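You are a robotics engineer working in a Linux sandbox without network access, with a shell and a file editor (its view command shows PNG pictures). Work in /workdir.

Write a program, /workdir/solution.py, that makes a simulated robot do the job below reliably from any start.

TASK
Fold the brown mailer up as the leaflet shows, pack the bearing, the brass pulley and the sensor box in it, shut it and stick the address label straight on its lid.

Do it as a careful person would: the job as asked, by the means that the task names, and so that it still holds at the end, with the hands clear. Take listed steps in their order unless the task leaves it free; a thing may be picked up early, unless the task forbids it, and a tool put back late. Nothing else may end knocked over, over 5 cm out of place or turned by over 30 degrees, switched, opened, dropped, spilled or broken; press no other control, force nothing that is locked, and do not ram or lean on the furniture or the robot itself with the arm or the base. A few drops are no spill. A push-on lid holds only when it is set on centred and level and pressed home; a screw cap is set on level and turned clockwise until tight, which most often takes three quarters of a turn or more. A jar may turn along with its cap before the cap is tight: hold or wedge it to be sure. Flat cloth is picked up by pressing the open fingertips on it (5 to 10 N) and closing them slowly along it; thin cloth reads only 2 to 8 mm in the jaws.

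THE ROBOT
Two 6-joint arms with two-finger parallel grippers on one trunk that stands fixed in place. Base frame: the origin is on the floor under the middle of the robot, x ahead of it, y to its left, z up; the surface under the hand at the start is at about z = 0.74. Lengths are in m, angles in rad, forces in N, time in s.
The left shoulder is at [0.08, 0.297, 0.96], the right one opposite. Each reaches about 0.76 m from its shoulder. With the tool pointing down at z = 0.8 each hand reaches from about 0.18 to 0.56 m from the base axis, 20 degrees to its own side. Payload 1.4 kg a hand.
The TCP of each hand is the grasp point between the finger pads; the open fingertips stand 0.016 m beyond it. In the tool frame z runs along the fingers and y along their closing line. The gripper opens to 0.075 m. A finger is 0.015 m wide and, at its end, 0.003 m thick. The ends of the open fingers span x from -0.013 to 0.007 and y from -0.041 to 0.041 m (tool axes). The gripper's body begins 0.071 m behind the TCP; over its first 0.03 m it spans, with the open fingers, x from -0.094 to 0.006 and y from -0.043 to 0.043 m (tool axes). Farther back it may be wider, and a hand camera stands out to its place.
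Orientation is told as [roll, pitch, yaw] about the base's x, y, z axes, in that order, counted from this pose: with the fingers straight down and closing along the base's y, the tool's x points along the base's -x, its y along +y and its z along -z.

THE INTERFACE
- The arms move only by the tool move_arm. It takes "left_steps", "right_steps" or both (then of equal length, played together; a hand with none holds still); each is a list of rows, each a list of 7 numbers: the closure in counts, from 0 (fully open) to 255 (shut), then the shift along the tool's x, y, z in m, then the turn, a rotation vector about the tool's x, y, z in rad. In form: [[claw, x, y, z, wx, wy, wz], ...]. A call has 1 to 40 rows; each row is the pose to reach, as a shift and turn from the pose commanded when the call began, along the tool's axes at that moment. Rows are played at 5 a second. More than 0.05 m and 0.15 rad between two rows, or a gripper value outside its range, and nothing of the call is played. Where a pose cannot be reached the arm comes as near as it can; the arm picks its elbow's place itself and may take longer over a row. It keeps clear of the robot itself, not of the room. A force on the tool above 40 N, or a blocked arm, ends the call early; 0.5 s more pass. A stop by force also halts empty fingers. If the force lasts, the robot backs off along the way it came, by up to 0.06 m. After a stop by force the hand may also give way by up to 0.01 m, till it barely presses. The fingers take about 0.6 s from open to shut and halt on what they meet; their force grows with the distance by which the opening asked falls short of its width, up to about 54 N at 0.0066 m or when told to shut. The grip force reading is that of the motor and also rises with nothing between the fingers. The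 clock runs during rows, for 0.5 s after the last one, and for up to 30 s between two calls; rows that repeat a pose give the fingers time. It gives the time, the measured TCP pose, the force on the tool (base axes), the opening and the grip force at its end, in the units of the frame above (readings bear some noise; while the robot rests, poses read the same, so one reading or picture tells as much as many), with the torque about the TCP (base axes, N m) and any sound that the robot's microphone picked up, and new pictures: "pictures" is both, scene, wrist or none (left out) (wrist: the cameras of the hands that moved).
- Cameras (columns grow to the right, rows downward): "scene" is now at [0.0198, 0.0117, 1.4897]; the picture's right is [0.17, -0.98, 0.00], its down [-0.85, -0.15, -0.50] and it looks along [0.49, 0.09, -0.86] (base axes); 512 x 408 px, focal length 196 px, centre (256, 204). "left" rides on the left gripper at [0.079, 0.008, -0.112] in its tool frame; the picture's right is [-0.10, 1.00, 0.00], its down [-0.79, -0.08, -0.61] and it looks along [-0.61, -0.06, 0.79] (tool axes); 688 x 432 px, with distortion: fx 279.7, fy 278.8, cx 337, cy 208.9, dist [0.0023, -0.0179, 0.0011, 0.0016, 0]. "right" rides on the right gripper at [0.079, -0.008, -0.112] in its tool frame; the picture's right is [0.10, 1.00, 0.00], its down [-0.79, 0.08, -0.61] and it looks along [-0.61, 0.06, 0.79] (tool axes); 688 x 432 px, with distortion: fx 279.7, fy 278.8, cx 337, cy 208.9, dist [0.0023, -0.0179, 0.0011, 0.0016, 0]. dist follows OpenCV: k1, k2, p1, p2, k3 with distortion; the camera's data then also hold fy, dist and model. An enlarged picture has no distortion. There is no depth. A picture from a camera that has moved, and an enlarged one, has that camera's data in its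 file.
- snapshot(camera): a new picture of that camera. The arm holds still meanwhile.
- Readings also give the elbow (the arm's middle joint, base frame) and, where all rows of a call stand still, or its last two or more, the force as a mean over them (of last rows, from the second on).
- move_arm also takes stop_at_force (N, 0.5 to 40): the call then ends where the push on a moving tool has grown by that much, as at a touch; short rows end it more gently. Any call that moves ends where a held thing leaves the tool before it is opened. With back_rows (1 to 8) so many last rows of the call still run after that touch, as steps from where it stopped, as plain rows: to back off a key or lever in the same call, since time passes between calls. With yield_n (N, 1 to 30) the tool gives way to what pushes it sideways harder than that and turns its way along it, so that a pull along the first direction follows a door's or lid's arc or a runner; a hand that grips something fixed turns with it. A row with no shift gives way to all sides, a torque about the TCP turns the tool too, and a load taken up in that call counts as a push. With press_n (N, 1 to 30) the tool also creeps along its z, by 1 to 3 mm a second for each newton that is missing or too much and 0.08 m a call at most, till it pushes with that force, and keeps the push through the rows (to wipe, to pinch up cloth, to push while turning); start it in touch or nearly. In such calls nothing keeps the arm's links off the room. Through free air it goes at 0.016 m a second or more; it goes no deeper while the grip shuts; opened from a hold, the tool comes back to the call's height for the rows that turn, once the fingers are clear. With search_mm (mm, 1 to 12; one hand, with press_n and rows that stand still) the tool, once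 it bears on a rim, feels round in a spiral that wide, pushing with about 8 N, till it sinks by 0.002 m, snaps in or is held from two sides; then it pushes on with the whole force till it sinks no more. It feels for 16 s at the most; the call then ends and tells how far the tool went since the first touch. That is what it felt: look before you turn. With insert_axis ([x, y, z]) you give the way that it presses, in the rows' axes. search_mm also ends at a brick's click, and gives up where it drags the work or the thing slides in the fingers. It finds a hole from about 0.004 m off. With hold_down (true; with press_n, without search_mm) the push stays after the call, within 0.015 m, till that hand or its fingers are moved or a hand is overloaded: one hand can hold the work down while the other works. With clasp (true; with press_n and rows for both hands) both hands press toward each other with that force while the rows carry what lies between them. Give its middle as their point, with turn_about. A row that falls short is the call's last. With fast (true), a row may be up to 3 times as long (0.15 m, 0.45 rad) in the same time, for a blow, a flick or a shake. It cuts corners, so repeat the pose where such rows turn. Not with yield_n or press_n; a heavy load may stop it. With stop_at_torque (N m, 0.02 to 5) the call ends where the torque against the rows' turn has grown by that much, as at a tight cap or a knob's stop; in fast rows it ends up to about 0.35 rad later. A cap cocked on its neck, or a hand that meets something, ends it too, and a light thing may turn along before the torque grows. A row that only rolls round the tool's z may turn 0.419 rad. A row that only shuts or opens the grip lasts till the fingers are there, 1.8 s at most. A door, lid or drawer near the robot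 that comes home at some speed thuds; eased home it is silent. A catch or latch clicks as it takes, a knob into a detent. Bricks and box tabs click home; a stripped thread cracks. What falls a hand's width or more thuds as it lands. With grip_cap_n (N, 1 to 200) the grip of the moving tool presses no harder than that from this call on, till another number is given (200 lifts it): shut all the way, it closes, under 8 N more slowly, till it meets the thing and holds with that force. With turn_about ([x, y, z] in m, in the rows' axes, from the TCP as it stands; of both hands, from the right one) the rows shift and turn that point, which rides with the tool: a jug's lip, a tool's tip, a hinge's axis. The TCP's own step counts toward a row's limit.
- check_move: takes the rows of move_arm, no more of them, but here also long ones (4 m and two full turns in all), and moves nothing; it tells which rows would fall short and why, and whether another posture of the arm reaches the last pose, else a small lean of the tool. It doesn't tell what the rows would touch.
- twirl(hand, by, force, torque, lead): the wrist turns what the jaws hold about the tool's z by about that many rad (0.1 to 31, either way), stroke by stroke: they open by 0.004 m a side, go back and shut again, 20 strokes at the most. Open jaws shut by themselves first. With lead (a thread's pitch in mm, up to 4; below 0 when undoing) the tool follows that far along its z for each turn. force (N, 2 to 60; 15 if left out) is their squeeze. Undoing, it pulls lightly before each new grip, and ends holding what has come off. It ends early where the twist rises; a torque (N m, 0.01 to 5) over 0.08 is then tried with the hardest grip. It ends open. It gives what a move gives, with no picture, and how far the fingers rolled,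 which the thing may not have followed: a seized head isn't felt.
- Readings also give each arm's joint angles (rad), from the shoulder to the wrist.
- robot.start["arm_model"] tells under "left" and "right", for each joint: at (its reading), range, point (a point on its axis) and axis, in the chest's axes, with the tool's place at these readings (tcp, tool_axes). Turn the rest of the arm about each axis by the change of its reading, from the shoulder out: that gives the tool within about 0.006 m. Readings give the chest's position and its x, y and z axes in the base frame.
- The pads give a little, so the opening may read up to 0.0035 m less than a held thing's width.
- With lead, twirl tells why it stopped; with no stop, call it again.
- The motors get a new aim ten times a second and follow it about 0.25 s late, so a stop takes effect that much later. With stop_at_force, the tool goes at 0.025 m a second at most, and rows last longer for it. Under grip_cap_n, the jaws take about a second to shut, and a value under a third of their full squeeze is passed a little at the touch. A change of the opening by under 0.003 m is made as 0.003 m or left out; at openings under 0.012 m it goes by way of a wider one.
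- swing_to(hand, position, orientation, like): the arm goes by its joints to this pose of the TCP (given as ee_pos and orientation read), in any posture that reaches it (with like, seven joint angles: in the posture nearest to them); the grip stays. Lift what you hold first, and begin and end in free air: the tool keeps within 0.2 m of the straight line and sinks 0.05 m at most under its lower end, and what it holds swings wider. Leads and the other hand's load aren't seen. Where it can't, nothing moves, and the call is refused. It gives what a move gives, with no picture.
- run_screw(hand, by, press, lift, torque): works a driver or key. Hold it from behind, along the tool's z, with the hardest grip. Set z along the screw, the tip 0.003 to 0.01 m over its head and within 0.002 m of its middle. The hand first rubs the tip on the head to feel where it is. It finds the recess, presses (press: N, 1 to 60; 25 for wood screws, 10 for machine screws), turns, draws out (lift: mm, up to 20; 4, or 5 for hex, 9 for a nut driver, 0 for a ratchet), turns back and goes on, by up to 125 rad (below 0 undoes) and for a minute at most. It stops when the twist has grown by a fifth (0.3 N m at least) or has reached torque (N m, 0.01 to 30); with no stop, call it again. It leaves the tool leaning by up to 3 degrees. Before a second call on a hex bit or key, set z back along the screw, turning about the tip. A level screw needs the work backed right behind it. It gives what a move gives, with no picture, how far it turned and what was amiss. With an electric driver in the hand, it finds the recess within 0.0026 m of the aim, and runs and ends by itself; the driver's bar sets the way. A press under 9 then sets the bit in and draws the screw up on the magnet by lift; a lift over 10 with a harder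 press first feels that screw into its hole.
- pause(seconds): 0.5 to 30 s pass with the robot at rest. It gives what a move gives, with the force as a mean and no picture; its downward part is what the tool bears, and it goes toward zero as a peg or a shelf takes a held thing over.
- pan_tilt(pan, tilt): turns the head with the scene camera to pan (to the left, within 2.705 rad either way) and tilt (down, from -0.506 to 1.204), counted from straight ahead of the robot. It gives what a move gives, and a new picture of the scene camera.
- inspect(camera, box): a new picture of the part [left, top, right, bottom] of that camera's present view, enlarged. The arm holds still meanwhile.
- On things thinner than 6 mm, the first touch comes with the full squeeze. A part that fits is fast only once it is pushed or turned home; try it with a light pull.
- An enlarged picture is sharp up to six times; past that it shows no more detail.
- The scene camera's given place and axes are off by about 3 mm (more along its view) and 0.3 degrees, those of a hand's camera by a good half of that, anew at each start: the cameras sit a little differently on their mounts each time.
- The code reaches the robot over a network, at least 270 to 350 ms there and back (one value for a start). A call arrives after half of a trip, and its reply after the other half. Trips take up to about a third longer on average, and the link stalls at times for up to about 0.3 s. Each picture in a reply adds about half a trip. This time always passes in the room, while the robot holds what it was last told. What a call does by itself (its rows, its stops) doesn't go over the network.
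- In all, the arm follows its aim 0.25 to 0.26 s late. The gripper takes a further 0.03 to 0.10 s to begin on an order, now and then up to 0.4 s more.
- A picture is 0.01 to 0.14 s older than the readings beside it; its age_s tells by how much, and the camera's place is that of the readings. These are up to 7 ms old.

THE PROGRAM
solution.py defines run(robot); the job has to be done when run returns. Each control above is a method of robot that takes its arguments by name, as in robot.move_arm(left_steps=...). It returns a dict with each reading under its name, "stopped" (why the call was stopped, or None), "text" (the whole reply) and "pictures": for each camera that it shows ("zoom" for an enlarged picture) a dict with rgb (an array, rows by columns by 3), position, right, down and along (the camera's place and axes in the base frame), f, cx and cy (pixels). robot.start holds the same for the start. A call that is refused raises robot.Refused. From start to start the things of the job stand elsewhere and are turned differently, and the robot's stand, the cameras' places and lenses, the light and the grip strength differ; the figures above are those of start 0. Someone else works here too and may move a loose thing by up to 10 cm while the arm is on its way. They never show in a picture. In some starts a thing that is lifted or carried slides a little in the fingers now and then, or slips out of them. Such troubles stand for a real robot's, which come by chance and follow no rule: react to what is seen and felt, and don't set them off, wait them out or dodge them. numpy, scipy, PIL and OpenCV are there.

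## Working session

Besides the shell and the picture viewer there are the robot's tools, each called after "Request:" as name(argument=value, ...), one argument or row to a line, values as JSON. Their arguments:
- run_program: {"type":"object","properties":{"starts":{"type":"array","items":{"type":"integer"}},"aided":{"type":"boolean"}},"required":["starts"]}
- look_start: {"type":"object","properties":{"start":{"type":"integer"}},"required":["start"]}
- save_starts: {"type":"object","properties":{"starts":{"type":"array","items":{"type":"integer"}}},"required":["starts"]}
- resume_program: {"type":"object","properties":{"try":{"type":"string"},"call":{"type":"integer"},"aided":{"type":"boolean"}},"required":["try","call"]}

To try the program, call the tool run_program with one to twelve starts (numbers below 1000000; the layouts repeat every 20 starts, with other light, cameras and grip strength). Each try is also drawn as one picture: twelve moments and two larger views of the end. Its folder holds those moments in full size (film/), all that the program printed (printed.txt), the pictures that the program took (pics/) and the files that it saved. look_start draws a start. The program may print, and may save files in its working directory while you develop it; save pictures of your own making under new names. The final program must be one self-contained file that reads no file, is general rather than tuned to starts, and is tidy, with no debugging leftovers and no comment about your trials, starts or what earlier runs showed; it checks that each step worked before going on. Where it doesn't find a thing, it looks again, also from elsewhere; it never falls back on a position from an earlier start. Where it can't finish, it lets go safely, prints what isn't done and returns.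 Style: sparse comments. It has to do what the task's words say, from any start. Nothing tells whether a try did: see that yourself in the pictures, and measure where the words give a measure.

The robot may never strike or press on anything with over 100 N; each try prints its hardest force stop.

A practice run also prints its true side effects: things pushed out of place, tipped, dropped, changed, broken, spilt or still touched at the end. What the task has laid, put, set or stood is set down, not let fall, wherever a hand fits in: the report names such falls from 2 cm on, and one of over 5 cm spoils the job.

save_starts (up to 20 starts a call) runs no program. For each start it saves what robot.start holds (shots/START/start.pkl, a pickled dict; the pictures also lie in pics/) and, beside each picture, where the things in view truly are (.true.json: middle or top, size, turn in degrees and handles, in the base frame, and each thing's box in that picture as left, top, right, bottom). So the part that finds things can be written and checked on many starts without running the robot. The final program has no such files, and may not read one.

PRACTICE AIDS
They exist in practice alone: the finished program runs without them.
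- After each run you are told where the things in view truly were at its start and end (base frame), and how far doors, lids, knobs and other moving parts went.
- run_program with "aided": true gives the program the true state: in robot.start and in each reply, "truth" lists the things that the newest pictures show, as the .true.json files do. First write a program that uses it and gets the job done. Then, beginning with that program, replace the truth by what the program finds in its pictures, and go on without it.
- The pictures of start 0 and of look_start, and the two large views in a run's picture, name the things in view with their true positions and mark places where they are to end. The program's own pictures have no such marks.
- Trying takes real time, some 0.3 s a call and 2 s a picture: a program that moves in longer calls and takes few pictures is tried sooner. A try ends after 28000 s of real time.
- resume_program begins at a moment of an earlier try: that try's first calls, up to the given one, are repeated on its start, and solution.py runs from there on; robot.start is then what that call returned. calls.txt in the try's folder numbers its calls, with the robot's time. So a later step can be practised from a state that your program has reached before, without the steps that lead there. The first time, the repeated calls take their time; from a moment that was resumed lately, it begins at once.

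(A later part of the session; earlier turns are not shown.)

```bash
cd /workdir; cat src/e_job.py; cat src/x_dbg.py
```

```text
# ---------------------------------------------------------------- the job

STANDING = {'front': 76, 'back': 86}
FORMED = {'front': 90, 'back': 89, 'front ear': 90, 'back ear': 90, 'outer': 90, 'top': 90, 'inner': 90}
SURE = {'bearing': 0.7, 'pulley': 0.62, 'sensor box': 0.68, 'label': 0.75}


class Job(Folder):
    def __init__(self, robot):
        super().__init__(Arms(robot), None)
        self.robot, self.cal = robot, Calibration(self.arms)
        self.folds, self.things = {}, {}

    def travel(self, ends, height=0.11, **options):
        solids = self.solids(*SHAPES) + self.standing() if self.things else []
        return self.arms.go({h: route(h, self.arms.aim[h], a, height, solids) + [a] for h, a in ends.items()}, 0.047, 0.143, **options)

    def solids(self, *but):
        label = self.things['label']
        return [self.leaflet, Solid(label.at(0, 31), label.yaw, (60, 70), 0, 76)] + [
            self.things[name] for name in SHAPES if name in self.things and name not in but]

    # ---- looking

    def look(self, *free):
        """Finds the mailer again; gives the share of its outline that was seen."""
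        view = self.eye.zoom(self.box.at(0, 30, 20), 0.24)
        box = search_mailer(view, self.box, self.folds, 0.11, 30)
        folds = scan_folds(view, box, self.folds, free)
        if any(abs(folds[name] - self.folds.get(name, 0)) > 15 for name in free):
            box = search_mailer(view, self.box, folds, 0.11, 30)
            folds = scan_folds(view, box, folds, free)
        box, folds, seen = fit_mailer(view, box, folds, free)
        self.note_look(box, folds, seen, free)
        if seen > 0.25:
            self.box, self.folds = box, folds
        return seen

    def seek(self, view, name, centre, reach, packed=False):
        turning = name not in ('bearing', 'pulley')
        place = spot(view, name, centre, reach, 0.002, np.arange(0, 360, 10 if turning else 360) * DEG, packed)[1]
        score, place = spot(view, name, place.centre, 0.008, 0.0007, place.yaw + (np.arange(-7, 8) * DEG if turning else np.zeros(1)), packed)
        return score, Part(name, place.centre, place.yaw) if name in SHAPES else place

    def find(self, *names):
        """Searches the table for these things."""
        best = dict.fromkeys(names, (0, None))
        for x, y, radius in ((0.45, 0.24, 0.29), (0.45, -0.26, 0.29), (0.33, 0.25, 0.2), (0.6, 0.25, 0.2), (0.45, 0, 0.2)):
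            missing = [name for name in names if best[name][0] < SURE[name] + 0.06]
            if missing:
                view = self.eye.zoom(np.array([x, y, TABLE]), radius)
            for name in missing:
                best[name] = max(best[name], self.seek(view, name, np.array([x, y]), radius), key=lambda b: b[0])
        for name, (score, place) in best.items():
            self.note_thing(name, score, place)
            if score < SURE[name]:
                raise Failed(f'the {name} cannot be found')
            self.things[name] = place

    def survey(self):
        self.travel(PARK, 0.2)
        self.eye = Eye(self.robot)
        wide = self.eye.wide
        self.box = search_mailer(wide, Box((0.42, 0), 0), {}, 0.3, 180)
        if self.look() < 0.4:
            raise Failed('the flat mailer cannot be found')
        foot = find_leaflet(wide)
        self.leaflet = Solid(foot.at(0, 40), foot.yaw, (195, 40), 0, 300)
        self.front = table_edge(wide, np.array([0.42, 0, TABLE]), -X)[0]
        self.left = table_edge(wide, np.array([0.42, 0.3, TABLE]), Y)[1]
        self.find(*SURE)

    def calibrate(self, poses):
        """Shows the flat blank to both hand cameras."""
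        A = self.arms
        x, y = np.clip(self.box.at(0, 50)[:2], (0.33, -0.1), (0.41, 0.1))
        for dx, dy, z, yaw, lean in poses:
            aims = {h: Aim([x + dx, y + dy * s, TABLE + z], tool(-yaw * DEG * s, Y * s, lean * DEG), OPEN) for h, s in SIDE.items()}
            A.go({h: [a] for h, a in aims.items()}, 0.045, pictures='wrist')
            for h in HANDS:
                self.cal.add(h, View(A.reply['pictures'][h]), self.box)
                A.aim[h] = Aim(*A.pose(h), OPEN)

    def measure_arms(self):
        self.calibrate([(0, 0.10, 0.13, 20, 9), (0, 0.13, 0.12, 70, 0), (-0.03, 0.11, 0.15, 45, 9)])
        if min(map(self.cal.count, HANDS)) < 2:
            self.travel(PARK)
            self.look()
            self.calibrate([(0.02, 0.10, 0.15, 30, 0), (-0.03, 0.14, 0.13, 60, 9), (-0.04, 0.09, 0.12, 5, 9)])
        if min(map(self.cal.count, HANDS)) < 2:
            raise Failed('the hand cameras do not see the flat mailer')

    # ---- making room

    def choose_places(self):
        """Where the mailer is to lie for each run of steps, and what that leaves of the table."""
        F, fixed = Folder, self.solids(*SHAPES)
        sides = {h: [(F.front_ear, h), (F.back_ear, h), (F.upright, h), (F.side_top, h), (F.side_wall, h), (F.side_down, h)] for h in HANDS}
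        runs = {'walls': (Rehearsal({}, (F.front_wall, 'right'), (F.front_over, 'right'), (F.back_wall, 'right')), 0.355, 0.03, 0.09),
                'right': (Rehearsal(STANDING, (F.steady, 'left'), *sides['right']), 0.405, 0.03, 0.1),
                'left': (Rehearsal(STANDING, (F.hold_side, 'right'), *sides['left']), 0.405, -0.01, 0.1)}
        self.places = {name: run.best_place(x, y, fixed, self.front + edge, (0, -8, 8, 14) if name == 'walls' else (0,))
                       for name, (run, x, y, edge) in runs.items()}
        self.places['lid'] = Box((0.41, 0.015), -90 * DEG)
        goal = self.places['walls'].at(*MIDDLE)
        self.pivot = max((goal + d for d in grid(0.08, 0.01).reshape(-1, 3) if (goal + d)[0] > self.front + 0.1),
                         key=lambda p: min(SWEEP + 0.01, *(s.beside(p) for s in fixed)) - np.linalg.norm(p - goal) / 10)
        path = self.blank_path(wrap(self.places['walls'].yaw - self.box.yaw), True)
        self.busy = np.vstack([runs[name][0].points(self.places[name]) for name in runs]
                              + [moved(box, rim_points({})) for box in path])

    def packing_room(self, name, parts):
        """The room for taking this part as packing needs it, with those that are packed later still there."""
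        box, part, order = self.places['lid'], parts[name], list(PACKING)
        solids = [parts[other] for other in order[order.index(name) + 1:] if other in parts] + self.solids(*SHAPES)
        space = part.best_grip(solids + [Solid(box.at(0, 15), box.yaw, (140, 75), 0, 260)], PACKING[name][:1])[0]
        return min(space, part.centre[1] - box.centre[1] - 0.2, part.distance(self.busy) - 0.015)

    def parking_spot(self, name, grip, stay):
        """A part's place out of the way, and the grip's yaw there."""
        others, options = self.solids(name), []
        for x, y in itertools.product(np.arange(max(0.3, self.front + 0.05), 0.57, 0.02), np.arange(0.3, min(self.left - 0.055, 0.47), 0.02)):
            part = Part(name, (x, y))
            free = min(min(s.beside(part.centre) for s in others) - 0.06, part.distance(self.busy) - 0.015)
            options.append((min(free, 0.025) - abs(x - {'bearing': 0.38, 'pulley': 0.44, 'sensor box': 0.5}[name]) / 15 - y / 25, x, y))
        best = (-np.inf, None, None)
        for _, x, y in sorted(options, reverse=True)[:25]:
            yaws = np.array([0, 20, -20, 45, -45, 90, -90, 180, 160, 200]) * DEG
            space, yaw = max((min(0.012, room('left', Part(name, (x, y)).grip(yaw, *grip[1:]), others)) - k / 1e4, yaw) for k, yaw in enumerate(yaws))
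            parts = {**stay, name: Part(name, (x, y), yaw)}
            best = max(best, (min([space] + [self.packing_room(n, parts) for n in parts]), parts[name], yaw), key=lambda b: b[0])
            if best[0] > 0.009:
                break
        return best[1:]

    def fetch(self, name, leans, askew=False):
        """Takes the part with the left hand and lifts it; gives the grip."""
        A, h = self.arms, 'left'
        for _ in range(6):
            part = self.things[name]
            space, (yaw, *grip) = part.best_grip(self.solids(name) + self.standing(), leans, askew)
            self.travel({h: part.grip(yaw, *grip, 0.055), 'right': PARK['right']}, 0.055)
            A.settle(h, within=0.003, tries=1)
            score, seen = self.seek(self.cal.correct(h, View(self.robot.snapshot(camera=h)['pictures'][h])), name, part.centre, 0.03)
            self.note_thing(name, score, seen, 'space %.0f grip %s' % (space * 1000, np.round([yaw / DEG, *grip], 2)))
            turned = 0 if part.round else wrap(seen.yaw - part.yaw, np.pi)
            if score > SURE[name] - 0.1 and np.linalg.norm(seen.centre - part.centre) < 0.018 and abs(turned) < 0.2:
                a = seen.grip(yaw + turned, *grip)
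                A.go({h: [a.but(Z * 0.032)]})
                A.settle(h, tries=1)
                A.go({h: [a]}, step=0.012)
                A.settle(h, tries=1)
                A.go({h: [a.but(gap=0)] * 7}, grip_cap_n=40 if part.round else 25)
                self.note('shut', h)
                A.go({h: [a.but(Z * 0.036, gap=0)]}, step=0.012)
                A.settle(h, within=0.003)
                self.note('lifted', h)
                if self.holds(part):
                    return (yaw, *grip)
                A.go({h: [a.but(Z * 0.004, gap=0)] + [a.but(Z * 0.004)] * 3 + [a.but(Z * 0.06)]}, step=0.015)
            self.travel({h: PARK[h]})
            self.find(name)
        raise Failed(f'the {name} cannot be picked up')

    def holds(self, part):
        return -0.008 < self.arms.gap('left') - part.width < 0.004

    def standing(self):
        box, lid = Solid(self.box.centre, self.box.yaw, (90, 55), 0, 57), Solid(self.box.at(0, 53), self.box.yaw, (122, 4), 0, 210)
        return [] if self.folds.get('back', 0) < 45 else [box] if self.folds.get('lid', 0) > 60 else [box, lid]

    def park(self, name, stay):
        """Sets a part aside where packing can take it."""
        A, h = self.arms, 'left'
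        grip = self.fetch(name, (15, 0, 28, 42, 52, -12, -25), True)
        part, yaw = self.parking_spot(name, grip, stay)

        def at(z, gap=0):
            return part.grip(yaw, *grip[1:3], gap, z * MM)

        self.travel({h: at(36)}, 0.04, resume=0)
        A.settle(h, within=0.003, tries=1)
        held, wide = self.holds(part), min(OPEN, part.width + 0.02)
        self.note('parked %s %s' % (np.round(part.centre[:2], 2), held), h)
        A.go({h: [at(z) for z in (25, 14, 8, 4, 0, -3, -6, -6)] + [at(-3, wide)] * 4 + [at(20, wide), at(55, wide)]})
        self.things[name] = part

    def clear_table(self):
        for _ in range(4):
            parts = {name: self.things[name] for name in PACKING}
            stay = {name: part for name, part in parts.items() if self.packing_room(name, parts) > 0.004}
            if len(stay) == len(parts):
                return
            while len(stay) < len(parts):
                name = max((n for n in parts if n not in stay), key=lambda n: min(0.008, parts[n].best_grip(self.solids(n), (15, 42, -25))[0]) + parts[n].centre[1] / 100)
                self.park(name, stay)
                stay[name] = self.things[name]
            self.travel(PARK)
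            self.find(*PACKING)
            if all(np.linalg.norm(self.things[name].centre - stay[name].centre) < 0.015 for name in stay):
                return

    def blank_path(self, turn, last):
        """Places of the blank as it is turned by this much, and taken to where it is folded if that is the last turn."""
        goal = self.places['walls']
        stops = [self.box]
        if abs(turn) > 20 * DEG or not last:
            stops += [Box(self.pivot - Box((0, 0), yaw).at(*MIDDLE), yaw) for yaw in self.box.yaw + turn * np.array([0.1, 0.9 if last else 1])]
        stops += [Box(goal.centre, self.box.yaw + turn)] if last else []
        path = [self.box]
        for a, b in zip(stops, stops[1:]):
            far = np.linalg.norm(b.at(*MIDDLE) - a.at(*MIDDLE)) + 0.16 * abs(b.yaw - a.yaw)
            path += [between(a, b, t) for t in span(0, 1, 0.06 / (far + 1e-6))[1:]]
        return path

    def slide_blank(self):
        """Cages the blank between two fingertips and slides it toward its place."""
        A, turn, options = self.arms, wrap(self.places['walls'].yaw - self.box.yaw), []
        for part in [turn] + [np.sign(turn) * a * DEG for a in (95, 70, 45, 20, 0) if a * DEG < abs(turn) - 0.2]:
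            path = self.blank_path(part, part == turn)
            options.append((*best_cage(path, self.solids(), self.front), path))
            if options[-1][0] > 0.008:
                break
        score, cage, path = max(options, key=lambda o: o[0])
        if cage is None:
            raise Failed('the flat mailer cannot be slid into place')
        self.note('cage %.0f turn %.0f of %.0f %s' % (score * 1000, (path[-1].yaw - path[0].yaw) / DEG, turn / DEG, [(c[0][0][:2], c[1]) for c in cage.values()]))

        def tip(h, box, out=0.0, push=(0, 0, 0)):
            (at, outward), pose = cage[h]
            return fingertip(h, box.at(*at + out * outward), *pose).but(push=push)

        def squeeze(h, box):
            return 1.5 * unit(tip(OTHER[h], box).p - tip(h, box).p) - 3 * Z

        above = {h: tip(h, path[0], 20) for h in HANDS}
        self.travel({h: a.but(Z * 0.025) for h, a in above.items()})
        A.settle(*HANDS, within=0.002)
        A.go({h: [a.but(Z * z * MM) for z in (15, 10, 6, 3, 0, -3)] + [a.but(push=-Z * f) for f in (2, 3.5, 3.5)] for h, a in above.items()})
        self.note('landed', *HANDS)
        A.go({h: [tip(h, path[0], out, squeeze(h, path[0]) - 1.5 * path[0].R @ cage[h][0][1]) for out in (17, 10, 4, 0, 0)] for h in HANDS})
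        self.note('seated', *HANDS)
        ways = {h: [tip(h, b, 0, squeeze(h, b) + 1.8 * units(tip(h, b).p - tip(h, a).p)) for a, b in zip(path, path[1:])] for h in HANDS}
        if A.go({h: way + way[-1:] for h, way in ways.items()}, step=0.018, resume=0):
            self.note('slid', *HANDS)
            A.go({h: [A.aim[h].but(0.8 * np.clip(A.aim[h].p - A.pose(h)[0], -0.015, 0.015) * (1, 1, 0))] * 2 for h in HANDS}, resume=0)
            self.note('trimmed', *HANDS)
        ends = {h: A.aim[h].but(p=A.pose(h)[0] + 0.006 * path[-1].R @ cage[h][0][1], push=0 * Z) for h in HANDS}
        A.go({h: [a.but(push=-Z), a, a.but(Z * 0.01), a.but(Z * 0.04)] for h, a in ends.items()})
        self.box = path[-1]

    def place_blank(self):
        goal = self.places['walls']
        for attempt in range(7):
            self.travel(PARK)
            if self.look() < 0.4:
                self.box = search_mailer(self.eye.zoom(goal.centre, 0.5), goal, {}, 0.25, 180)
                self.look()
            if (abs(self.box.centre - goal.centre) < np.array([0.011, 0.022, 1]) + attempt * 0.003).all() and abs(wrap(self.box.yaw - goal.yaw)) < (5 + attempt) * DEG:
                return
            self.slide_blank()
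        raise Failed('the flat mailer cannot be slid into place')

    def refine_arms(self):
        self.calibrate([(-0.02, 0.10, 0.07, 5, 9), (-0.04, 0.13, 0.05, 50, 22), (0.02, 0.14, 0.06, 80, 8)])

    # ---- folding

    def stand_aside(self, *hands):
        self.arms.go({h: self.clear(h, 0.04) + [self.aside(h)] for h in hands})

    def raise_front(self):
        h = 'right'
        self.stand_aside(*HANDS)
        for _ in range(5):
            self.look('front', 'right front ear')
            if self.folds['front'] > 55:
                self.folds['front'] = 74
                return
            if self.folds['front'] < 12:
                self.front_wall(h)
                self.folds.update({'front': 25, 'right front ear': 28})
            else:
                self.front_over(h)
                self.folds['front'] = 74
            self.arms.go({h: [self.aside(h)]})
        raise Failed('the front wall does not stay up')

    def raise_back(self):
        for _ in range(2):
            self.back_wall('right')
            self.folds.update({'back': 86, 'right wing': 30})
            self.stand_aside(*HANDS)
            self.look('back', 'lid', 'right wing')
            if self.folds['back'] > 65:
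                return
        raise Failed('the back wall does not stay up')

    def fold_ears(self, h):
        for end in (1, -1, 1)[:3 if h == 'right' else 2]:
            self.ear(h, end)
        self.folds.update({f'{h} front ear': 88, f'{h} back ear': 88})
        if h == 'right':
            self.upright(h)
        self.arms.go({h: [self.aside(h)]})
        self.look('back', 'lid')

    def fold_side(self, h):
        self.side_top(h)
        self.side_wall(h)
        self.side_down(h)
        self.folds.update({f'{h} outer': 90, f'{h} top': 90, f'{h} inner': 90})

    def take_front(self):
        self.steady('left', self.places['right'])
        self.folds['front'] = 88
        self.look('back', 'lid')

    def change_hands(self):
        self.let_go('left')
        self.look('back', 'lid')
        self.hold_side('right', self.places['left'])
        self.look('back', 'lid')

    def set_for_packing(self):
        self.stand_aside('left')
        self.hold_side('right', self.places['lid'])
        self.let_go('right')
        self.folds.update(FORMED)
        self.look('back', 'lid', 'left outer', 'right outer')

    # ---- packing

    def stow(self, name):
        """Takes the held part into the mailer and sets it down there."""
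        A, h, part = self.arms, 'left', self.things[name]
        lean, entry, *path, end = PACKING[name]

        def at(place, z, gap=0):
            return Part(name, self.box.at(*place)).grip(self.box.yaw + np.pi / 2, lean, 0, gap, CARD + z * MM)

        self.travel({h: at((-215, entry[1] - 18), 34)}, 0.04, resume=0)
        self.note('beside', h)
        if not self.holds(part):
            return
        A.go({h: [at((-170, entry[1] - 18), 74), at((entry[0] - 20, entry[1] - 14), 74), at(entry, 66)]}, step=0.025, resume=0)
        A.settle(h)
        self.note('over', h)
        if self.holds(part):
            A.go({h: [at(entry, 12)]}, step=0.012)
            A.settle(h)
            A.go({h: [at(place, 12) for place in (*path, end, end)]}, step=0.008)
            self.note('there', h)
            A.go({h: [at(end, z) for z in (7, 3, 0, -3, -5, -5)]})
            self.note('down', h)
            wide = part.width + 0.008
            way = [at(end, -4, wide)] * 4 + [at(end, 14, wide), at((end[0] * 0.7, end[1] - 14), 40, wide), at((end[0] * 0.6, min(end[1], 0) - 30), 80, wide)]
            A.go({h: way}, step=0.015)

    def packed(self, name):
        score, place = self.seek(self.eye.zoom(self.box.at(0, 0, 20), 0.12), name, self.box.centre, 0.07, True)
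        self.note_thing(name, score, place, 'at %s' % np.round((place.centre - self.box.centre) @ self.box.R / MM)[:2])
        return score > 0.4

    def pack(self, name):
        for _ in range(4):
            self.fetch(name, PACKING[name][:1])
            self.stow(name)
            self.travel({'left': PARK['left']}, 0.07)
            self.look('lid')
            if self.packed(name):
                del self.things[name]
                return
            self.find(name)
        raise Failed(f'the {name} cannot be packed')

    # ---- the lid and the label

    def fold_wings(self):
        self.travel({h: self.aside(h) for h in HANDS})
        self.hold_lid('left')
        self.note('lid held', 'left')
        self.first_wing('right')
        self.last_wing('left')

    def close_lid(self):
        self.shut('right')
        self.folds.update({'lid': 88, 'flap': 90, 'left wing': 90, 'right wing': 90})
        self.look('lid')
        self.press_lid('right')
        self.look('lid')

    def take_label(self):
        A, h, label = self.arms, 'right', self.things['label']
        solids = self.standing() + [self.leaflet, Solid(label.at(0, 47), label.yaw, (60, 54), 0, 75)]

        def at(slope, back=0.0):
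            a = on_label(label.at(0, -28, 74.5), label.v, slope, 28)
            return a.but(-a.R[:, 2] * back)

        slope = max(range(10, 46, 5), key=lambda t: min(0.006, room(h, at(t), solids), room(h, at(t, 0.035), solids)) - abs(t - 20) / 1e4)
        self.note('slope %d room %.0f' % (slope, 1000 * room(h, at(slope, 0.035), solids)))
        self.travel({h: at(slope, 0.035)}, 0.1)
        A.settle(h)
        A.go({h: [at(slope)]}, step=0.012, pictures='wrist')
        A.settle(h)
        self.note('at label', h)
        held = at(slope).but(gap=0)
        A.go({h: [held] * 6}, grip_cap_n=20)
        A.go({h: [held.but(Z * 0.015)]}, step=0.005)
        A.go({h: [held.but(Z * 0.06 - label.v * 0.02)]}, step=0.01, pictures='wrist')
        self.note('label up', h)

    def lay_label(self):
        A, h, o, way = self.arms, 'right', 'left', self.box.v
        far = self.box.at(18, 41, 54)

        def at(slope, gap=0, back=0):
            a = on_label(far + 0.069 * (np.sin(slope * DEG) * Z - np.cos(slope * DEG) * way) - way * back * MM, way, 24, gap)
            return a.but(-a.R[:, 1] * gap * MM / 2)

        self.travel({h: at(29).but(Z * 0.04)}, 0.12)
        A.go({h: [at(29).but(Z * 0.014)]}, pictures='wrist')
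        A.settle(h)
        self.eye.zoom(self.box.at(0, 0, 54), 0.1)
        A.go({h: [at(29), at(20), at(12), at(12)]}, step=0.005)
        self.note('label down', h)
        pin = self.aim(o, (-18, 22, 54), (90, 33, -5))
        A.go({o: [self.aside(o)] + [pin.but(Z * z * MM) for z in (60, 22, 11, 7, 3.5, 0)] + [pin.but(push=-Z * f) for f in (1, 2, 4, 10)]})
        A.go({h: [at(12, 12)] * 4 + [at(12, 12, 40)]}, step=0.005)
        self.note('label free', h, o)
        self.travel({h: PARK[h].but(gap=0.012)})
        self.eye.zoom(self.box.at(0, 0, 54), 0.1)

    def rub_label(self):
        h, way = 'left', []
        for u, vs in ((-18, (22, 0, -16, -30)), (-1, (-30, -10, 12, 34)), (-35, (34, 12, -10, -30))):
            for v in vs:
                a = self.aim(h, (u, v, 54), (90, 30, -5))
                way += [a.but(Z * 0.012), a.but(Z * 0.003), a.but(push=-Z * 3), a.but(push=-Z * 6), a, a.but(Z * 0.012)]
        self.arms.go({h: self.clear(h, 0.012) + way})
        self.travel(PARK)
        self.look('lid')
        score, place = self.seek(self.eye.zoom(self.box.at(0, 0, 54), 0.12), 'stuck label', self.box.centre, 0.06)
        self.note_thing('stuck label', score, place, 'at %s askew %.1f' % (np.round((place.centre - self.box.centre) @ self.box.R / MM)[:2], wrap(place.yaw - self.box.yaw) / DEG))


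import sys, time, pickle, glob, os, traceback
sys.stdout = open('log.txt', 'w', buffering=1)
np.set_printoptions(linewidth=200, suppress=True)
T0 = time.time()
DBG = {'truth': {}}
TNAME = {'bearing': 'bearing', 'pulley': 'brass pulley', 'sensor box': 'sensor box', 'label': 'address label', 'stuck label': 'address label'}


def angles(r):
    ab = lambda n: ''.join(w[0] for w in n.replace('brown mailer ', '').split()) if n != 'brown mailer lid' else 'lid'
    o = ' '.join('%s=%s' % (ab(t['name']), round(t['now'], 1) if 0.25 < abs(t['now']) < 5 else round(t['now'])) for t in sorted(r.get('truth', []), key=lambda t: t['name']) if 'now' in t and abs(t['now']) > 1.9)
    return o


def truepose(r):
    T = {t['name'].replace('brown mailer ', ''): t for t in r.get('truth', [])}
    if 'brown mailer' in T:
        m = T['brown mailer']; a0 = m['yaw'] * DEG
        d = [wrap(np.arctan2(t['axis'][1], t['axis'][0]) - a0, np.pi / 2) for t in r['truth'] if 'axis' in t and abs(t['axis'][2]) < 0.05]
        d = [x for x in d if abs(x) < 0.03]
        return Box(m['centre'], a0 + (np.mean(d) if d else 0))
    a, b = T.get('left outer wall'), T.get('right outer wall')
    if a and b and abs(a['now'] - b['now']) < 5:
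        d = np.subtract(b['centre'], a['centre']); return Box(np.add(a['centre'], b['centre']) / 2, np.arctan2(d[1], d[0]))


class Counted:
    def __init__(self, robot):
        self.r, self.n, self.last, self.seen = robot, 0, robot.start, robot.start
        self.start, self.Refused = robot.start, robot.Refused

    def __getattr__(self, name):
        def call(**k):
            self.n += 1
            self.last = getattr(self.r, name)(**k)
            if self.last.get('pictures'): self.seen = self.last
            return self.last
        return call


def I(v): return ' '.join('%d' % round(x) for x in v)


def note(F, tag, *hands, look=None):
    A = F.arms
    if not isinstance(A, Arms): return
    o = '%3d [%.0f] %s:' % (A.robot.n, A.reply['time_s'], tag)
    for h in hands:
        p, R = A.pose(h); a = A.aim[h]; M = F.axes(h)
        o += ' %s(%s) e(%s) g%.0f F(%s)' % (h[0], I(M.T @ (p - F.box.centre) * 1000), I(M.T @ (p - a.p) * 1000), A.gap(h) * 1000, I(M.T @ A.force(h)))
    if 'click' in A.reply['text']: o += ' CLICK'
    if look is not None and PEEK and any(k in tag for k in PEEK):
        F.eye.zoom(F.box.centre + F.axes(hands[0]) @ [look[0] * 0.5, look[1] * 0.5, 30] * MM, 0.13); o += ' ' + angles(A.robot.last)
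    print(o)


def note_look(F, box, folds, seen, free):
    t = truepose(F.robot.seen)
    e = '' if t is None else 'err(%s %.1f)' % (I((box.centre - t.centre)[:2] * 1000), wrap(box.yaw - t.yaw) / DEG)
    print('%3d look (%s %.0f) seen %.2f %s %s | %s' % (F.robot.n, I(box.centre[:2] * 1000), box.yaw / DEG, seen, e, ' '.join('%s=%.0f' % (k, folds[k]) for k in free), angles(F.robot.seen)))


def note_thing(F, name, score, place, more=''):
    for t in F.robot.seen.get('truth', []): DBG['truth'][t['name']] = t
    t = DBG['truth'].get(TNAME[name])
    e = '' if t is None or place is None else 'err(%s%s) tilt %s' % (I((place.centre - t['centre'])[:2] * 1000), ' %.0f' % (wrap(place.yaw - t['yaw'] * DEG) / DEG) if name in ('label', 'sensor box', 'stuck label') else '', t['tilt'])
    print('%3d %s %.2f (%s) %s %s' % (F.robot.n, name, score, I(place.centre[:2] * 1000), e, more))


Folder.note, Job.note_look, Job.note_thing = note, note_look, note_thing
PEEK = ()


class Pk(pickle.Pickler):
    def persistent_id(self, o):
        if isinstance(o, Counted): return 'ROBOT'
        return o.__name__ if isinstance(o, type) and o.__module__ == Pk.__module__ else None

    def reducer_override(self, o):
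        if type(o).__module__ == Pk.__module__ and not isinstance(o, (type, Counted)) and hasattr(o, '__dict__') and not callable(o):
            d = dict(vars(o))
            if isinstance(o, Arms): d['reply'] = None
            if isinstance(o, View): d = {k: v for k, v in d.items() if k not in ('rgb', 'warmth', 'brown')}
            return type(o).__new__, (type(o),), d
        return NotImplemented


class Upk(pickle.Unpickler):
    def persistent_load(self, name):
        return DBG['robot'] if name == 'ROBOT' else globals()[name]


def staged(robot, stages, last=None):
    robot = DBG['robot'] = Counted(robot)
    key = lambda r: np.r_[r['time_s'] / 200, r['left_ee_pos'], r['right_ee_pos']]
    names = [n for n, _ in stages]; k0 = 0
    try:
        if robot.start['time_s'] > 0:
            files = sorted(glob.glob('/workdir/runs/*_%s/state_*.pkl' % os.getcwd().split('_')[-1]), reverse=True)[:120]
            d, st = min(((np.linalg.norm(s[0] - key(robot.start)), s) for s in (Upk(open(f, 'rb')).load() for f in files)), key=lambda x: round(x[0], 4))
            print('resumed', st[1], 'mismatch %.4f' % d)
            _, done, robot.n, F = st
            F.arms.reply = robot.start
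            k0 = names.index(done) + 1
        else:
            F = Job(robot)
        for name, fn in stages[k0:names.index(last) + 1 if last else None]:
            fn(F)
            if robot.last is not F.arms.reply: F.arms.reply = robot.pause(seconds=0.5)
            print('== %s: call %d sim %d real %d' % (name, robot.n, F.arms.reply['time_s'], time.time() - T0))
            with open('state_%s.pkl' % name, 'wb') as f: Pk(f).dump((key(F.arms.reply), name, robot.n, F))
    except Failed as e:
        print('FAILED', e)
    except Exception:
        print(traceback.format_exc()[-900:])
    robot.pan_tilt(pan=2.5, tilt=-0.5)


def calnote(F):
    x = F.cal.x
    print('cal', [F.cal.count(h) for h in HANDS], np.round(x[:6] / DEG, 1), np.round(x[12:18] / DEG, 1), np.round(x[24:] * 1000, 1))


def placenote(F):
    print('places', {k: I([*b.centre[:2] * 1000, b.yaw / DEG]) for k, b in F.places.items()}, 'pivot', I(F.pivot[:2] * 1000), 'leaflet', I([*F.leaflet.at(0, -40)[:2] * 1000, F.leaflet.yaw / DEG]), 'edges', I([F.front * 1000, F.left * 1000]))


STAGES = [('survey', Job.survey), ('cal', lambda F: (F.measure_arms(), calnote(F))), ('plan', lambda F: (F.choose_places(), placenote(F))),
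          ('clear', Job.clear_table), ('blank', Job.place_blank), ('cal2', lambda F: (F.refine_arms(), calnote(F))),
          ('front', Job.raise_front), ('back', Job.raise_back), ('take', Job.take_front), ('ears1', lambda F: F.fold_ears('right')), ('side1', lambda F: F.fold_side('right')),
          ('swap', Job.change_hands), ('ears2', lambda F: F.fold_ears('left')), ('side2', lambda F: F.fold_side('left')), ('set', Job.set_for_packing),
          ('bearing', lambda F: F.pack('bearing')), ('pulley', lambda F: F.pack('pulley')), ('sensor', lambda F: F.pack('sensor box')),
          ('wings', Job.fold_wings), ('flap', lambda F: F.flap('right')), ('shut', Job.close_lid),
          ('shove', lambda F: (F.shove(Box((0.45, 0.02), -90 * DEG)), F.look('lid'))), ('label', Job.take_label), ('lay', Job.lay_label), ('rub', Job.rub_label)]
```

```bash
cd /workdir; cat src/b_see.py
```

```text
# ---------------------------------------------------------------- cameras

class View:
    """A picture and the camera that took it."""

    def __init__(self, picture, card=None):
        self.rgb = np.asarray(picture['rgb'])
        self.at = np.array(picture['position'], float)
        self.R = Rotation.from_matrix(np.column_stack([picture[k] for k in ('right', 'down', 'along')])).as_matrix()
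        self.f = np.array([picture['f'], picture.get('fy') or picture['f']])
        self.c = np.array([picture['cx'], picture['cy']]) - 0.5
        self.dist = picture.get('dist')
        self.size = np.array(self.rgb.shape[1::-1])
        im = cv2.GaussianBlur(self.rgb.astype(np.float32), (0, 0), 0.7)
        self.warmth = (im[..., 0] - im[..., 2]) / (im[..., 0] + im[..., 2] + 40)
        self.brown = np.clip(8 * (self.warmth + 0.15 - (card or np.percentile(self.warmth, 96))), -1, 1)

    def pixel(self, P, at=None, R=None):
        v = (P - (self.at if at is None else at)) @ (self.R if R is None else R)
        z = np.maximum(v[..., 2], 1e-3)
        x, y = v[..., 0] / z, v[..., 1] / z
        if self.dist is not None:
            k1, k2, p1, p2, k3 = self.dist
            r = np.minimum(x * x + y * y, 2.6)
            g = 1 + r * (k1 + r * (k2 + r * k3))
            x, y = x * g + 2 * p1 * x * y + p2 * (r + 2 * x * x), y * g + p1 * (r + 2 * y * y) + 2 * p2 * x * y
        return np.stack([x, y], -1) * self.f + self.c

    def inside(self, q, margin=0):
        return ((q > margin) & (q < self.size - 1 - margin)).all(-1)

    def plan(self, image, centre, half, step):
        """The image as if seen from straight above, at the height of `centre`; rows run along x."""
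        return sample(image, self.pixel(centre + grid(half, step)))

    def cast(self, P, z=TABLE):
        """Where the sight lines through these points meet a level plane."""
        return self.at + (P - self.at) * ((z - self.at[2]) / (P[..., 2:] - self.at[2]))


class Eye:
    """The head camera, turned to the table."""

    def __init__(self, robot):
        self.robot = robot
        picture = robot.pan_tilt(pan=0, tilt=1.1)['pictures']['scene']
        self.card = np.percentile(View(picture).warmth, 99.3)
        self.wide = View(picture, self.card)

    def zoom(self, centre, radius):
        q, size = self.wide.pixel(centre + radius * np.array([X, -X, Y, -Y])), self.wide.size
        half = size * np.clip((np.ptp(q, axis=0) / size).max(), 1 / 6, 1) / 2
        mid = np.clip((q.min(0) + q.max(0)) / 2, half, size - half)
        return View(self.robot.inspect(camera='scene', box=[round(k) for k in (*mid - half, *mid + half)])['pictures']['zoom'], self.card)


def grid(half, step):
    k = np.arange(-round(half / step), round(half / step) + 1) * step
    return k[:, None, None] * X + k[:, None] * Y


def best_match(image, template, yaws, step, method):
    """The score, shift from the image's middle and yaw at which the template fits best."""
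    found = []
    for yaw in yaws:
        score = cv2.matchTemplate(image, template(yaw).astype(np.float32), method)
        k = np.unravel_index(score.argmax(), score.shape)
        found.append((score[k], np.r_[k - (np.array(score.shape) - 1) / 2, 0] * step, yaw))
    return max(found, key=lambda f: f[0])


def sample(image, q):
    m = np.clip(q, -1e4, 1e4).astype(np.float32).reshape(len(q), -1, 2)
    return cv2.remap(image, m, None, cv2.INTER_LINEAR).reshape(q.shape[:-1] + image.shape[2:])


def seek_edges(view, q, n, reach):
    """Where card gives way to background along each normal."""
    d = np.arange(-reach - 2, reach + 2.01, 0.5)
    s = sample(view.brown, q[:, None] + n[:, None] * d[None, :, None])
    sharp = np.maximum(s[:, 2:-6] - s[:, 6:-2], 0)
    k = (s[:, :-8] - s[:, 8:] + sharp).argmax(1)
    i, d = np.arange(len(k)), d[4:-4]
    found = (s[i, k] > 0.15) & (s[i, k + 8] < -0.15) & view.inside(q, reach + 3)
    w = sharp ** 2 * (abs(d[None] - d[k][:, None]) <= 2)
    return q + n * ((w * d).sum(1) / (w.sum(1) + 1e-9))[:, None], found


def robust_step(f, x, prior, scale):
    r = f(x)
    J = np.stack([(f(x + e * 1e-5) - r) / 1e-5 for e in np.eye(len(x))], 1)
    w = 1 / (1 + (r / scale) ** 2)
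    H = J.T @ (J * w[:, None]) + np.diag(prior)
    return x - np.linalg.solve(H, J.T @ (w * r)), r, H


# ---------------------------------------------------------------- finding the mailer

CARD = 2.6 * MM
PANELS = {  # the panel it hangs on, the hinge's axis and place, and the outline, in mm on the flat blank
    'base': (None, X, 0, [(88.3, -51.5), (88.3, 51.5)]),
    'front': ('base', -X, 51.5, [(0, -95), (7.5, -98.5), (11.5, -105.7), (86, -105.7), (86, -51.5)]),
    'back': ('base', X, 51.5, [(86, 51.5), (86, 104.5)]),
    'lid': ('back', X, 104.5, [(78.5, 104.5), (78.5, 204.5)]),
    'flap': ('lid', X, 204.5, [(73, 204.5), (73, 231), (71.2, 239.5), (65.7, 247.4), (58, 251.7), (50, 253.2)]),
    'front ear': ('front', -Y, 85, [(85, -103.6), (107.5, -102.3), (133.3, -87.5), (133.3, -59.5), (129.5, -55.2), (85, -55.2)]),
    'back ear': ('back', -Y, 85, [(85, 55.2), (129.5, 55.2), (133.3, 59.5), (133.3, 87.5), (107.5, 102), (85, 103.3)]),
    'wing': ('lid', -Y, 77, [(77, 107.5), (80.5, 107.5), (92.8, 112.9), (100.8, 119.5), (110.5, 131.5), (122, 150.9), (122, 183), (77, 199.7)]),
    'outer': ('base', -Y, 88.3, [(88.3, -53.6), (141.5, -53.6), (141.5, 53.6), (88.3, 53.6)]),
    'top': ('outer', -Y, 141.5, [(141.5, -49.5), (148, -49.2), (148, 49.2), (141.5, 49.5)]),
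    'inner': ('top', -Y, 148, [(148, -49.2), (200.5, -46.2), (200.5, 46.2), (148, 49.2)])}


class Box:
    """A place on the table. For the mailer, u runs to its right and v toward its lid, from the middle of its base."""

    def __init__(self, centre, yaw):
        self.centre, self.yaw = np.array([centre[0], centre[1], TABLE]), yaw
        self.R = rot(Z * yaw)
        self.u, self.v = self.R[:, 0], self.R[:, 1]

    def at(self, u, v, z=0.0):
        return self.centre + self.R @ np.array([u, v, z]) * MM


def outlines(box, folds, eye=None):
    """The corners of each panel's half, on the face turned to the eye. Folds are in degrees, by panel or by hand and panel."""
    shapes = []
    for h in HANDS:
        M, poses = box.R * [-SIDE[h], 1, 1], {None: (np.eye(3), 0 * Z)}
        for name, (parent, axis, place, corners) in PANELS.items():
            R, p = poses[parent]
            hinge, turn = place * np.cross(Z, axis), rot(axis * folds.get(f'{h} {name}', folds.get(name, 0)) * DEG)
            R, p = poses[name] = R @ turn, p + R @ (hinge - turn @ hinge)
            if axis[0]:
                corners = corners + [(0, corners[-1][1]), (0, corners[0][1])]
            P = box.centre + (np.array(corners) @ R.T[:2] + p + 1.3 * Z) @ M.T * MM
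            face = M @ R[:, 2]
            shapes.append(P if eye is None else P + 1.1 * MM * face * np.sign((eye - P[0]) @ face))
    return shapes


def corners_on(P, centre, half, step):
    return np.round(((P - centre)[:, 1::-1] / step + round(half / step)) * 16).astype(np.int32)


def shadow(view, shapes, centre, half, step):
    """The part of the table round `centre` that the shapes hide from the camera."""
    mask = np.zeros((2 * round(half / step) + 1,) * 2, np.uint8)
    for P in shapes:
        cv2.fillPoly(mask, [corners_on(view.cast(P), centre, half, step)], 1, shift=4)
    return mask


class Rim:
    """Points on those edges of the mailer that a camera sees against the background."""

    def __init__(self, view, box, folds):
        shapes = outlines(box, folds, view.at)
        a, b = self.ends(shapes)
        length = np.linalg.norm(b - a, axis=1)
        counts = np.where(length > 0.009, length // 0.005, 0).astype(int)
        self.edge = np.repeat(np.arange(len(a)), counts)
        self.share = np.concatenate([0.5 + (1 - 0.005 / d) * ((np.arange(n) + 0.5) / n - 0.5) for d, n in zip(length, counts) if n])[:, None]
        P = self.points(shapes)
        ahead = P + ((b - a) / (length[:, None] + 1e-9))[self.edge] * MM
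        flat, across = view.cast(P), units(np.cross(view.cast(ahead) - view.cast(P), Z))
        mask = shadow(view, shapes, box.centre, 0.5, MM).astype(np.float32)
        side = sum(sample(mask, (flat - box.centre + k * across)[:, 1::-1] / MM + 500) * -np.sign(k) for k in (-0.004, -0.002, 0.002, 0.004))
        q = view.pixel(P)
        n = units((view.pixel(ahead) - q)[:, ::-1] * [1, -1])
        n *= np.sign(side * (n * (view.pixel(flat + across * MM) - q)).sum(1))[:, None]
        keep = (abs(side) > 1.8) & view.inside(q, 6)
        self.edge, self.share, self.normal = self.edge[keep], self.share[keep], n[keep]

    def ends(self, shapes):
        return np.vstack(shapes), np.vstack([np.roll(s, -1, 0) for s in shapes])

    def points(self, shapes):
        a, b = self.ends(shapes)
        return a[self.edge] + (b - a)[self.edge] * self.share


def search_mailer(view, guess, folds, reach, turn):
    """The place near the guess where the brown patch has the mailer's shape."""
    step, half = 0.004, 0.28

    def template(yaw):
        mask = shadow(view, outlines(Box(guess.centre, yaw), folds), guess.centre, half, step)
        return 2.0 * mask - cv2.dilate(mask, np.ones((9, 9))) - 0.7 * cv2.erode(mask, np.ones((9, 9)))

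    image = view.plan(view.brown, guess.centre, half + reach, step)
    _, shift, yaw = best_match(image, template, guess.yaw + np.arange(-turn, turn + 1, 3) * DEG, step, cv2.TM_CCORR)
    return Box(guess.centre + shift, wrap(yaw))


def scan_folds(view, box, folds, free):
    """The angles of the free folds that match the brown patch best; in doubt they stay as they were expected."""
    image = view.plan(view.brown, box.centre, 0.3, 0.002)

    def match(name, angle):
        return (image * shadow(view, outlines(box, {**folds, name: angle}), box.centre, 0.3, 0.002)).sum() - abs(angle - folds.get(name, 0))

    for name in free:
        folds = {**folds, name: max(range(0, 111, 3), key=lambda angle: match(name, angle))}
    return folds


def fit_mailer(view, box, folds, free=()):
    """Fits the place and the free folds to the edges seen; also gives the share of the edges that were found."""
    def state(x):
        return Box(box.centre[:2] + x[:2], box.yaw + x[2]), {**folds, **{k: folds.get(k, 0) + a / DEG for k, a in zip(free, x[3:])}}

    x = np.zeros(3 + len(free))
    for reach in (12, 10, 8, 6, 4, 3, 3):
        rim = Rim(view, *state(x))

        def pixels(x):
            return view.pixel(rim.points(outlines(*state(x), view.at)))

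        seen, ok = seek_edges(view, pixels(x), rim.normal, reach)
        if ok.sum() < 15:
            return box, folds, 0.0
        for _ in range(2):
            x, r, _ = robust_step(lambda x: ((pixels(x) - seen) * rim.normal).sum(1)[ok], x, [1e4, 1e4, 300] + [60] * len(free), reach / 4)
    return *state(x), (abs(r) < 1.5).sum() / len(ok)


def place_camera(view, box, span):
    """A hand camera's true place, from the outline of the flat blank."""
    shapes = outlines(box, {}, view.at)
    rim, view = Rim(view, box, {}), copy.copy(view)
    P = rim.points(shapes)
    if len(P) < 25:
        return None

    def match(R):
        q = view.pixel(P, R=R)
        return (sample(view.brown, q - 5 * rim.normal) - sample(view.brown, q + 5 * rim.normal)).sum()

    turns = np.arange(-span, span + 0.1)
    at, R = view.at, max((view.R @ rot(np.array([a, b, c]) * DEG) for a in turns for b in turns for c in (-3, 0, 3)), key=match)
    x = np.zeros(6)
    for reach in (12, 10, 8, 6, 4, 3, 3):
        view.at, view.R = at + x[:3], rot(x[3:]) @ R
        rim = Rim(view, box, {})
        P = rim.points(shapes)
        seen, ok = seek_edges(view, view.pixel(P), rim.normal, reach)
        if ok.sum() < 25:
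            return None
        for _ in range(3):
            x, r, H = robust_step(lambda x: ((view.pixel(P, at + x[:3], rot(x[3:]) @ R) - seen) * rim.normal).sum(1)[ok],
                                  x, [1e3] * 3 + [10] * 3, reach / 5)
    return (at + x[:3], rot(x[3:]) @ R, np.linalg.inv(H)) if np.median(abs(r)) < 0.5 else None


class Calibration:
    """Fits both arms' joint errors, their cameras' seats and the head camera's offset to the places found for the hand cameras."""
    SPREAD = np.array(([0.05] * 6 + [0.0015] * 3 + [0.003] * 3) * 2 + [0.005, 0.005, 0.002])

    def __init__(self, arms):
        self.arms, self.shots, self.x = arms, [], np.zeros(27)

    def camera(self, h, q, place, axes, x):
        own = x[12 * HANDS.index(h):]
        p, R = forward(h, q + own[:6])[:2]
        return p + R @ (place + own[6:9]) + x[24:], R @ rot(own[9:12]) @ axes

    def mount(self, h, view):
        p, R = self.arms.read(h)
        return h, self.arms.joints(h), R.T @ (view.at - p), R.T @ view.R

    def correct(self, h, view):
        view.at, view.R = self.camera(*self.mount(h, view), self.x)
        return view

    def count(self, h):
        return sum(shot[0][0] == h for shot in self.shots)

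    def add(self, h, view, box):
        mount = self.mount(h, view)
        fit = place_camera(self.correct(h, view), box, 3 if self.count(h) > 1 else 7)
        if fit is None:
            return
        spread = fit[2] * 0.1 + np.diag([0.001 ** 2] * 3 + [0.0035 ** 2] * 3)
        self.shots.append((mount, fit[0], fit[1], np.linalg.cholesky(np.linalg.inv(spread)).T))

        def miss(x):
            out = [x / self.SPREAD]
            for m, at, R, weight in self.shots:
                p, Q = self.camera(*m, x)
                out.append(weight @ np.r_[p - at, rotvec(Q @ R.T)])
            return np.concatenate(out)

        self.x = least_squares(miss, self.x, loss='soft_l1', f_scale=2.0, x_scale=self.SPREAD).x
        self.arms.offset, self.arms.shift = {'left': self.x[:6], 'right': self.x[12:18]}, self.x[24:]


# ---------------------------------------------------------------- finding the other things

BLUE, WHITE, GREY, DARK, BRASS, BROWN = np.array([(85, 105, 150), (235, 235, 235), (95, 100, 105), (25, 25, 30), (240, 215, 95), (215, 175, 125)])
PRINT = [(WHITE, 26, 39, 0, 0, 0, 0, 0), (WHITE * 0.6, 18, 5.5, 0, 0, 29.5, 0, 0), (WHITE * 0.8, 22, 3, 0, 0, 17, 0, 0), (WHITE * 0.7, 18, 6, 0, 0, -23, 0, 0)]
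LOOKS = {  # the top's height, half the pattern's width, and its patches: colour, half sizes, rounding, middle, depths (mm)
    'bearing': (18, 30, [((DARK + BLUE) / 2, 0, 0, 23.2, 0, 0, 0, 18), (WHITE, 0, 0, 23.2, 0, 0, 0, 0), (GREY, 0, 0, 19, 0, 0, 0, 0),
                         (WHITE, 0, 0, 13.2, 0, 0, 0, 0), (DARK, 0, 0, 9.6, 0, 0, 0, 0)]),
    'pulley': (26, 30, [(BRASS * 0.6, 0, 0, 21, 0, 0, 8, 26), (BRASS, 0, 0, 21, 0, 0, 8, 8), (BRASS * 0.7, 0, 0, 12, 0, 0, 0, 8),
                        (BRASS, 0, 0, 12, 0, 0, 0, 0), (DARK, 0, 0, 4.8, 0, 0, 0, 0)]),
    'sensor box': (26, 48, [(GREY * 1.2, 39, 22, 0, 0, 0, 0, 26), (WHITE, 39, 22, 0, 0, 0, 0, 0), (BLUE * 1.1, 39, 9, 0, 0, 13, 0, 0),
                            ((BLUE + WHITE) / 2, 33, 5.5, 0, 0, 13, 0, 0), (WHITE * 0.7, 18, 4, 0, -14, -13, 0, 0)]),
    'label': (75, 58, [((GREY + DARK) / 2, 59, 53, 0, 0, 47, 0, 75), (GREY, 59, 53, 0, 0, 47, 0, 0), (WHITE * 0.8, 50, 4, 0, 0, -12, 0, 0), *PRINT]),
    'stuck label': (54, 46, [(BROWN, 70, 70, 0, 0, 0, 0, 0), *PRINT])}
LEAFLET = 0.19


def spot(view, name, centre, reach, step, yaws, packed=False):
    """How well, where and at what yaw the thing's pattern fits best within this reach of the centre."""
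    top, half, patches = LOOKS[name]
    centre = np.r_[centre[:2], TABLE + top * MM + CARD * packed]
    slant = (view.at - centre) / (view.at - centre)[2]
    ring = np.array([heading(a) for a in (np.arange(24) + 0.5) * 15 * DEG])

    def template(yaw):
        image = np.full(grid(half * MM, step).shape, BROWN * 0.7 if packed else BLUE, np.uint8).repeat(3, 0).repeat(3, 1)
        for colour, a, b, radius, u, v, *depths in patches:
            P = (ring * radius + np.sign(ring) * (a, b, 0) + (u, v, 0)) @ rot(Z * yaw).T
            corners = corners_on(np.vstack([P + depth * slant for depth in depths]) * MM, 0, len(image) // 2 * step / 3, step / 3)
            cv2.fillConvexPoly(image, cv2.convexHull(corners), colour.tolist(), shift=4)
        return cv2.GaussianBlur(image, (0, 0), 1.5)[1::3, 1::3]

    image = view.plan(view.rgb.astype(np.float32), centre, half * MM + reach, step)
    score, shift, yaw = best_match(image, template, yaws, step, cv2.TM_CCOEFF_NORMED)
    return score, Box(centre + shift, wrap(yaw))


def find_leaflet(view):
    """The middle of the leaflet's foot, with v pointing behind it."""
    step, half, centre = 0.004, 0.24, np.array([0.68, 0, TABLE])

    def template(yaw):
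        u, v, _ = np.moveaxis(grid(half, step) @ rot(Z * yaw), -1, 0)
        paper = (abs(u) < LEAFLET) & (v > 0) & (v < 0.03)
        frame = (abs(u) < LEAFLET + 0.03) & (abs(v) < 0.03) & ~paper
        return paper / paper.sum() - frame / frame.sum()

    rgb = view.rgb.astype(np.float32)
    image = view.plan(np.minimum(rgb[..., 0], rgb[..., 2]) - abs(rgb[..., 0] - rgb[..., 2]), centre, half + 0.25, step)
    _, shift, yaw = best_match(image, template, np.arange(-120, -59, 2) * DEG, step, cv2.TM_CCORR)
    return Box(centre + shift, yaw)


def table_edge(view, start, way):
    """How far from the start the blue table top can be seen to reach that way."""
    k = np.arange(0, 0.35, 0.002)
    P = start + k[:, None, None] * way + np.arange(-0.15, 0.15, 0.005)[:, None] * np.cross(Z, way) * (1 + 2 * abs(way[0]))
    blue = np.percentile(-sample(view.warmth, view.pixel(P)), 70, axis=1)
    return start + way * k[np.flatnonzero(blue < 0.6 * np.median(blue[:30])).min(initial=len(k) - 1)]
```

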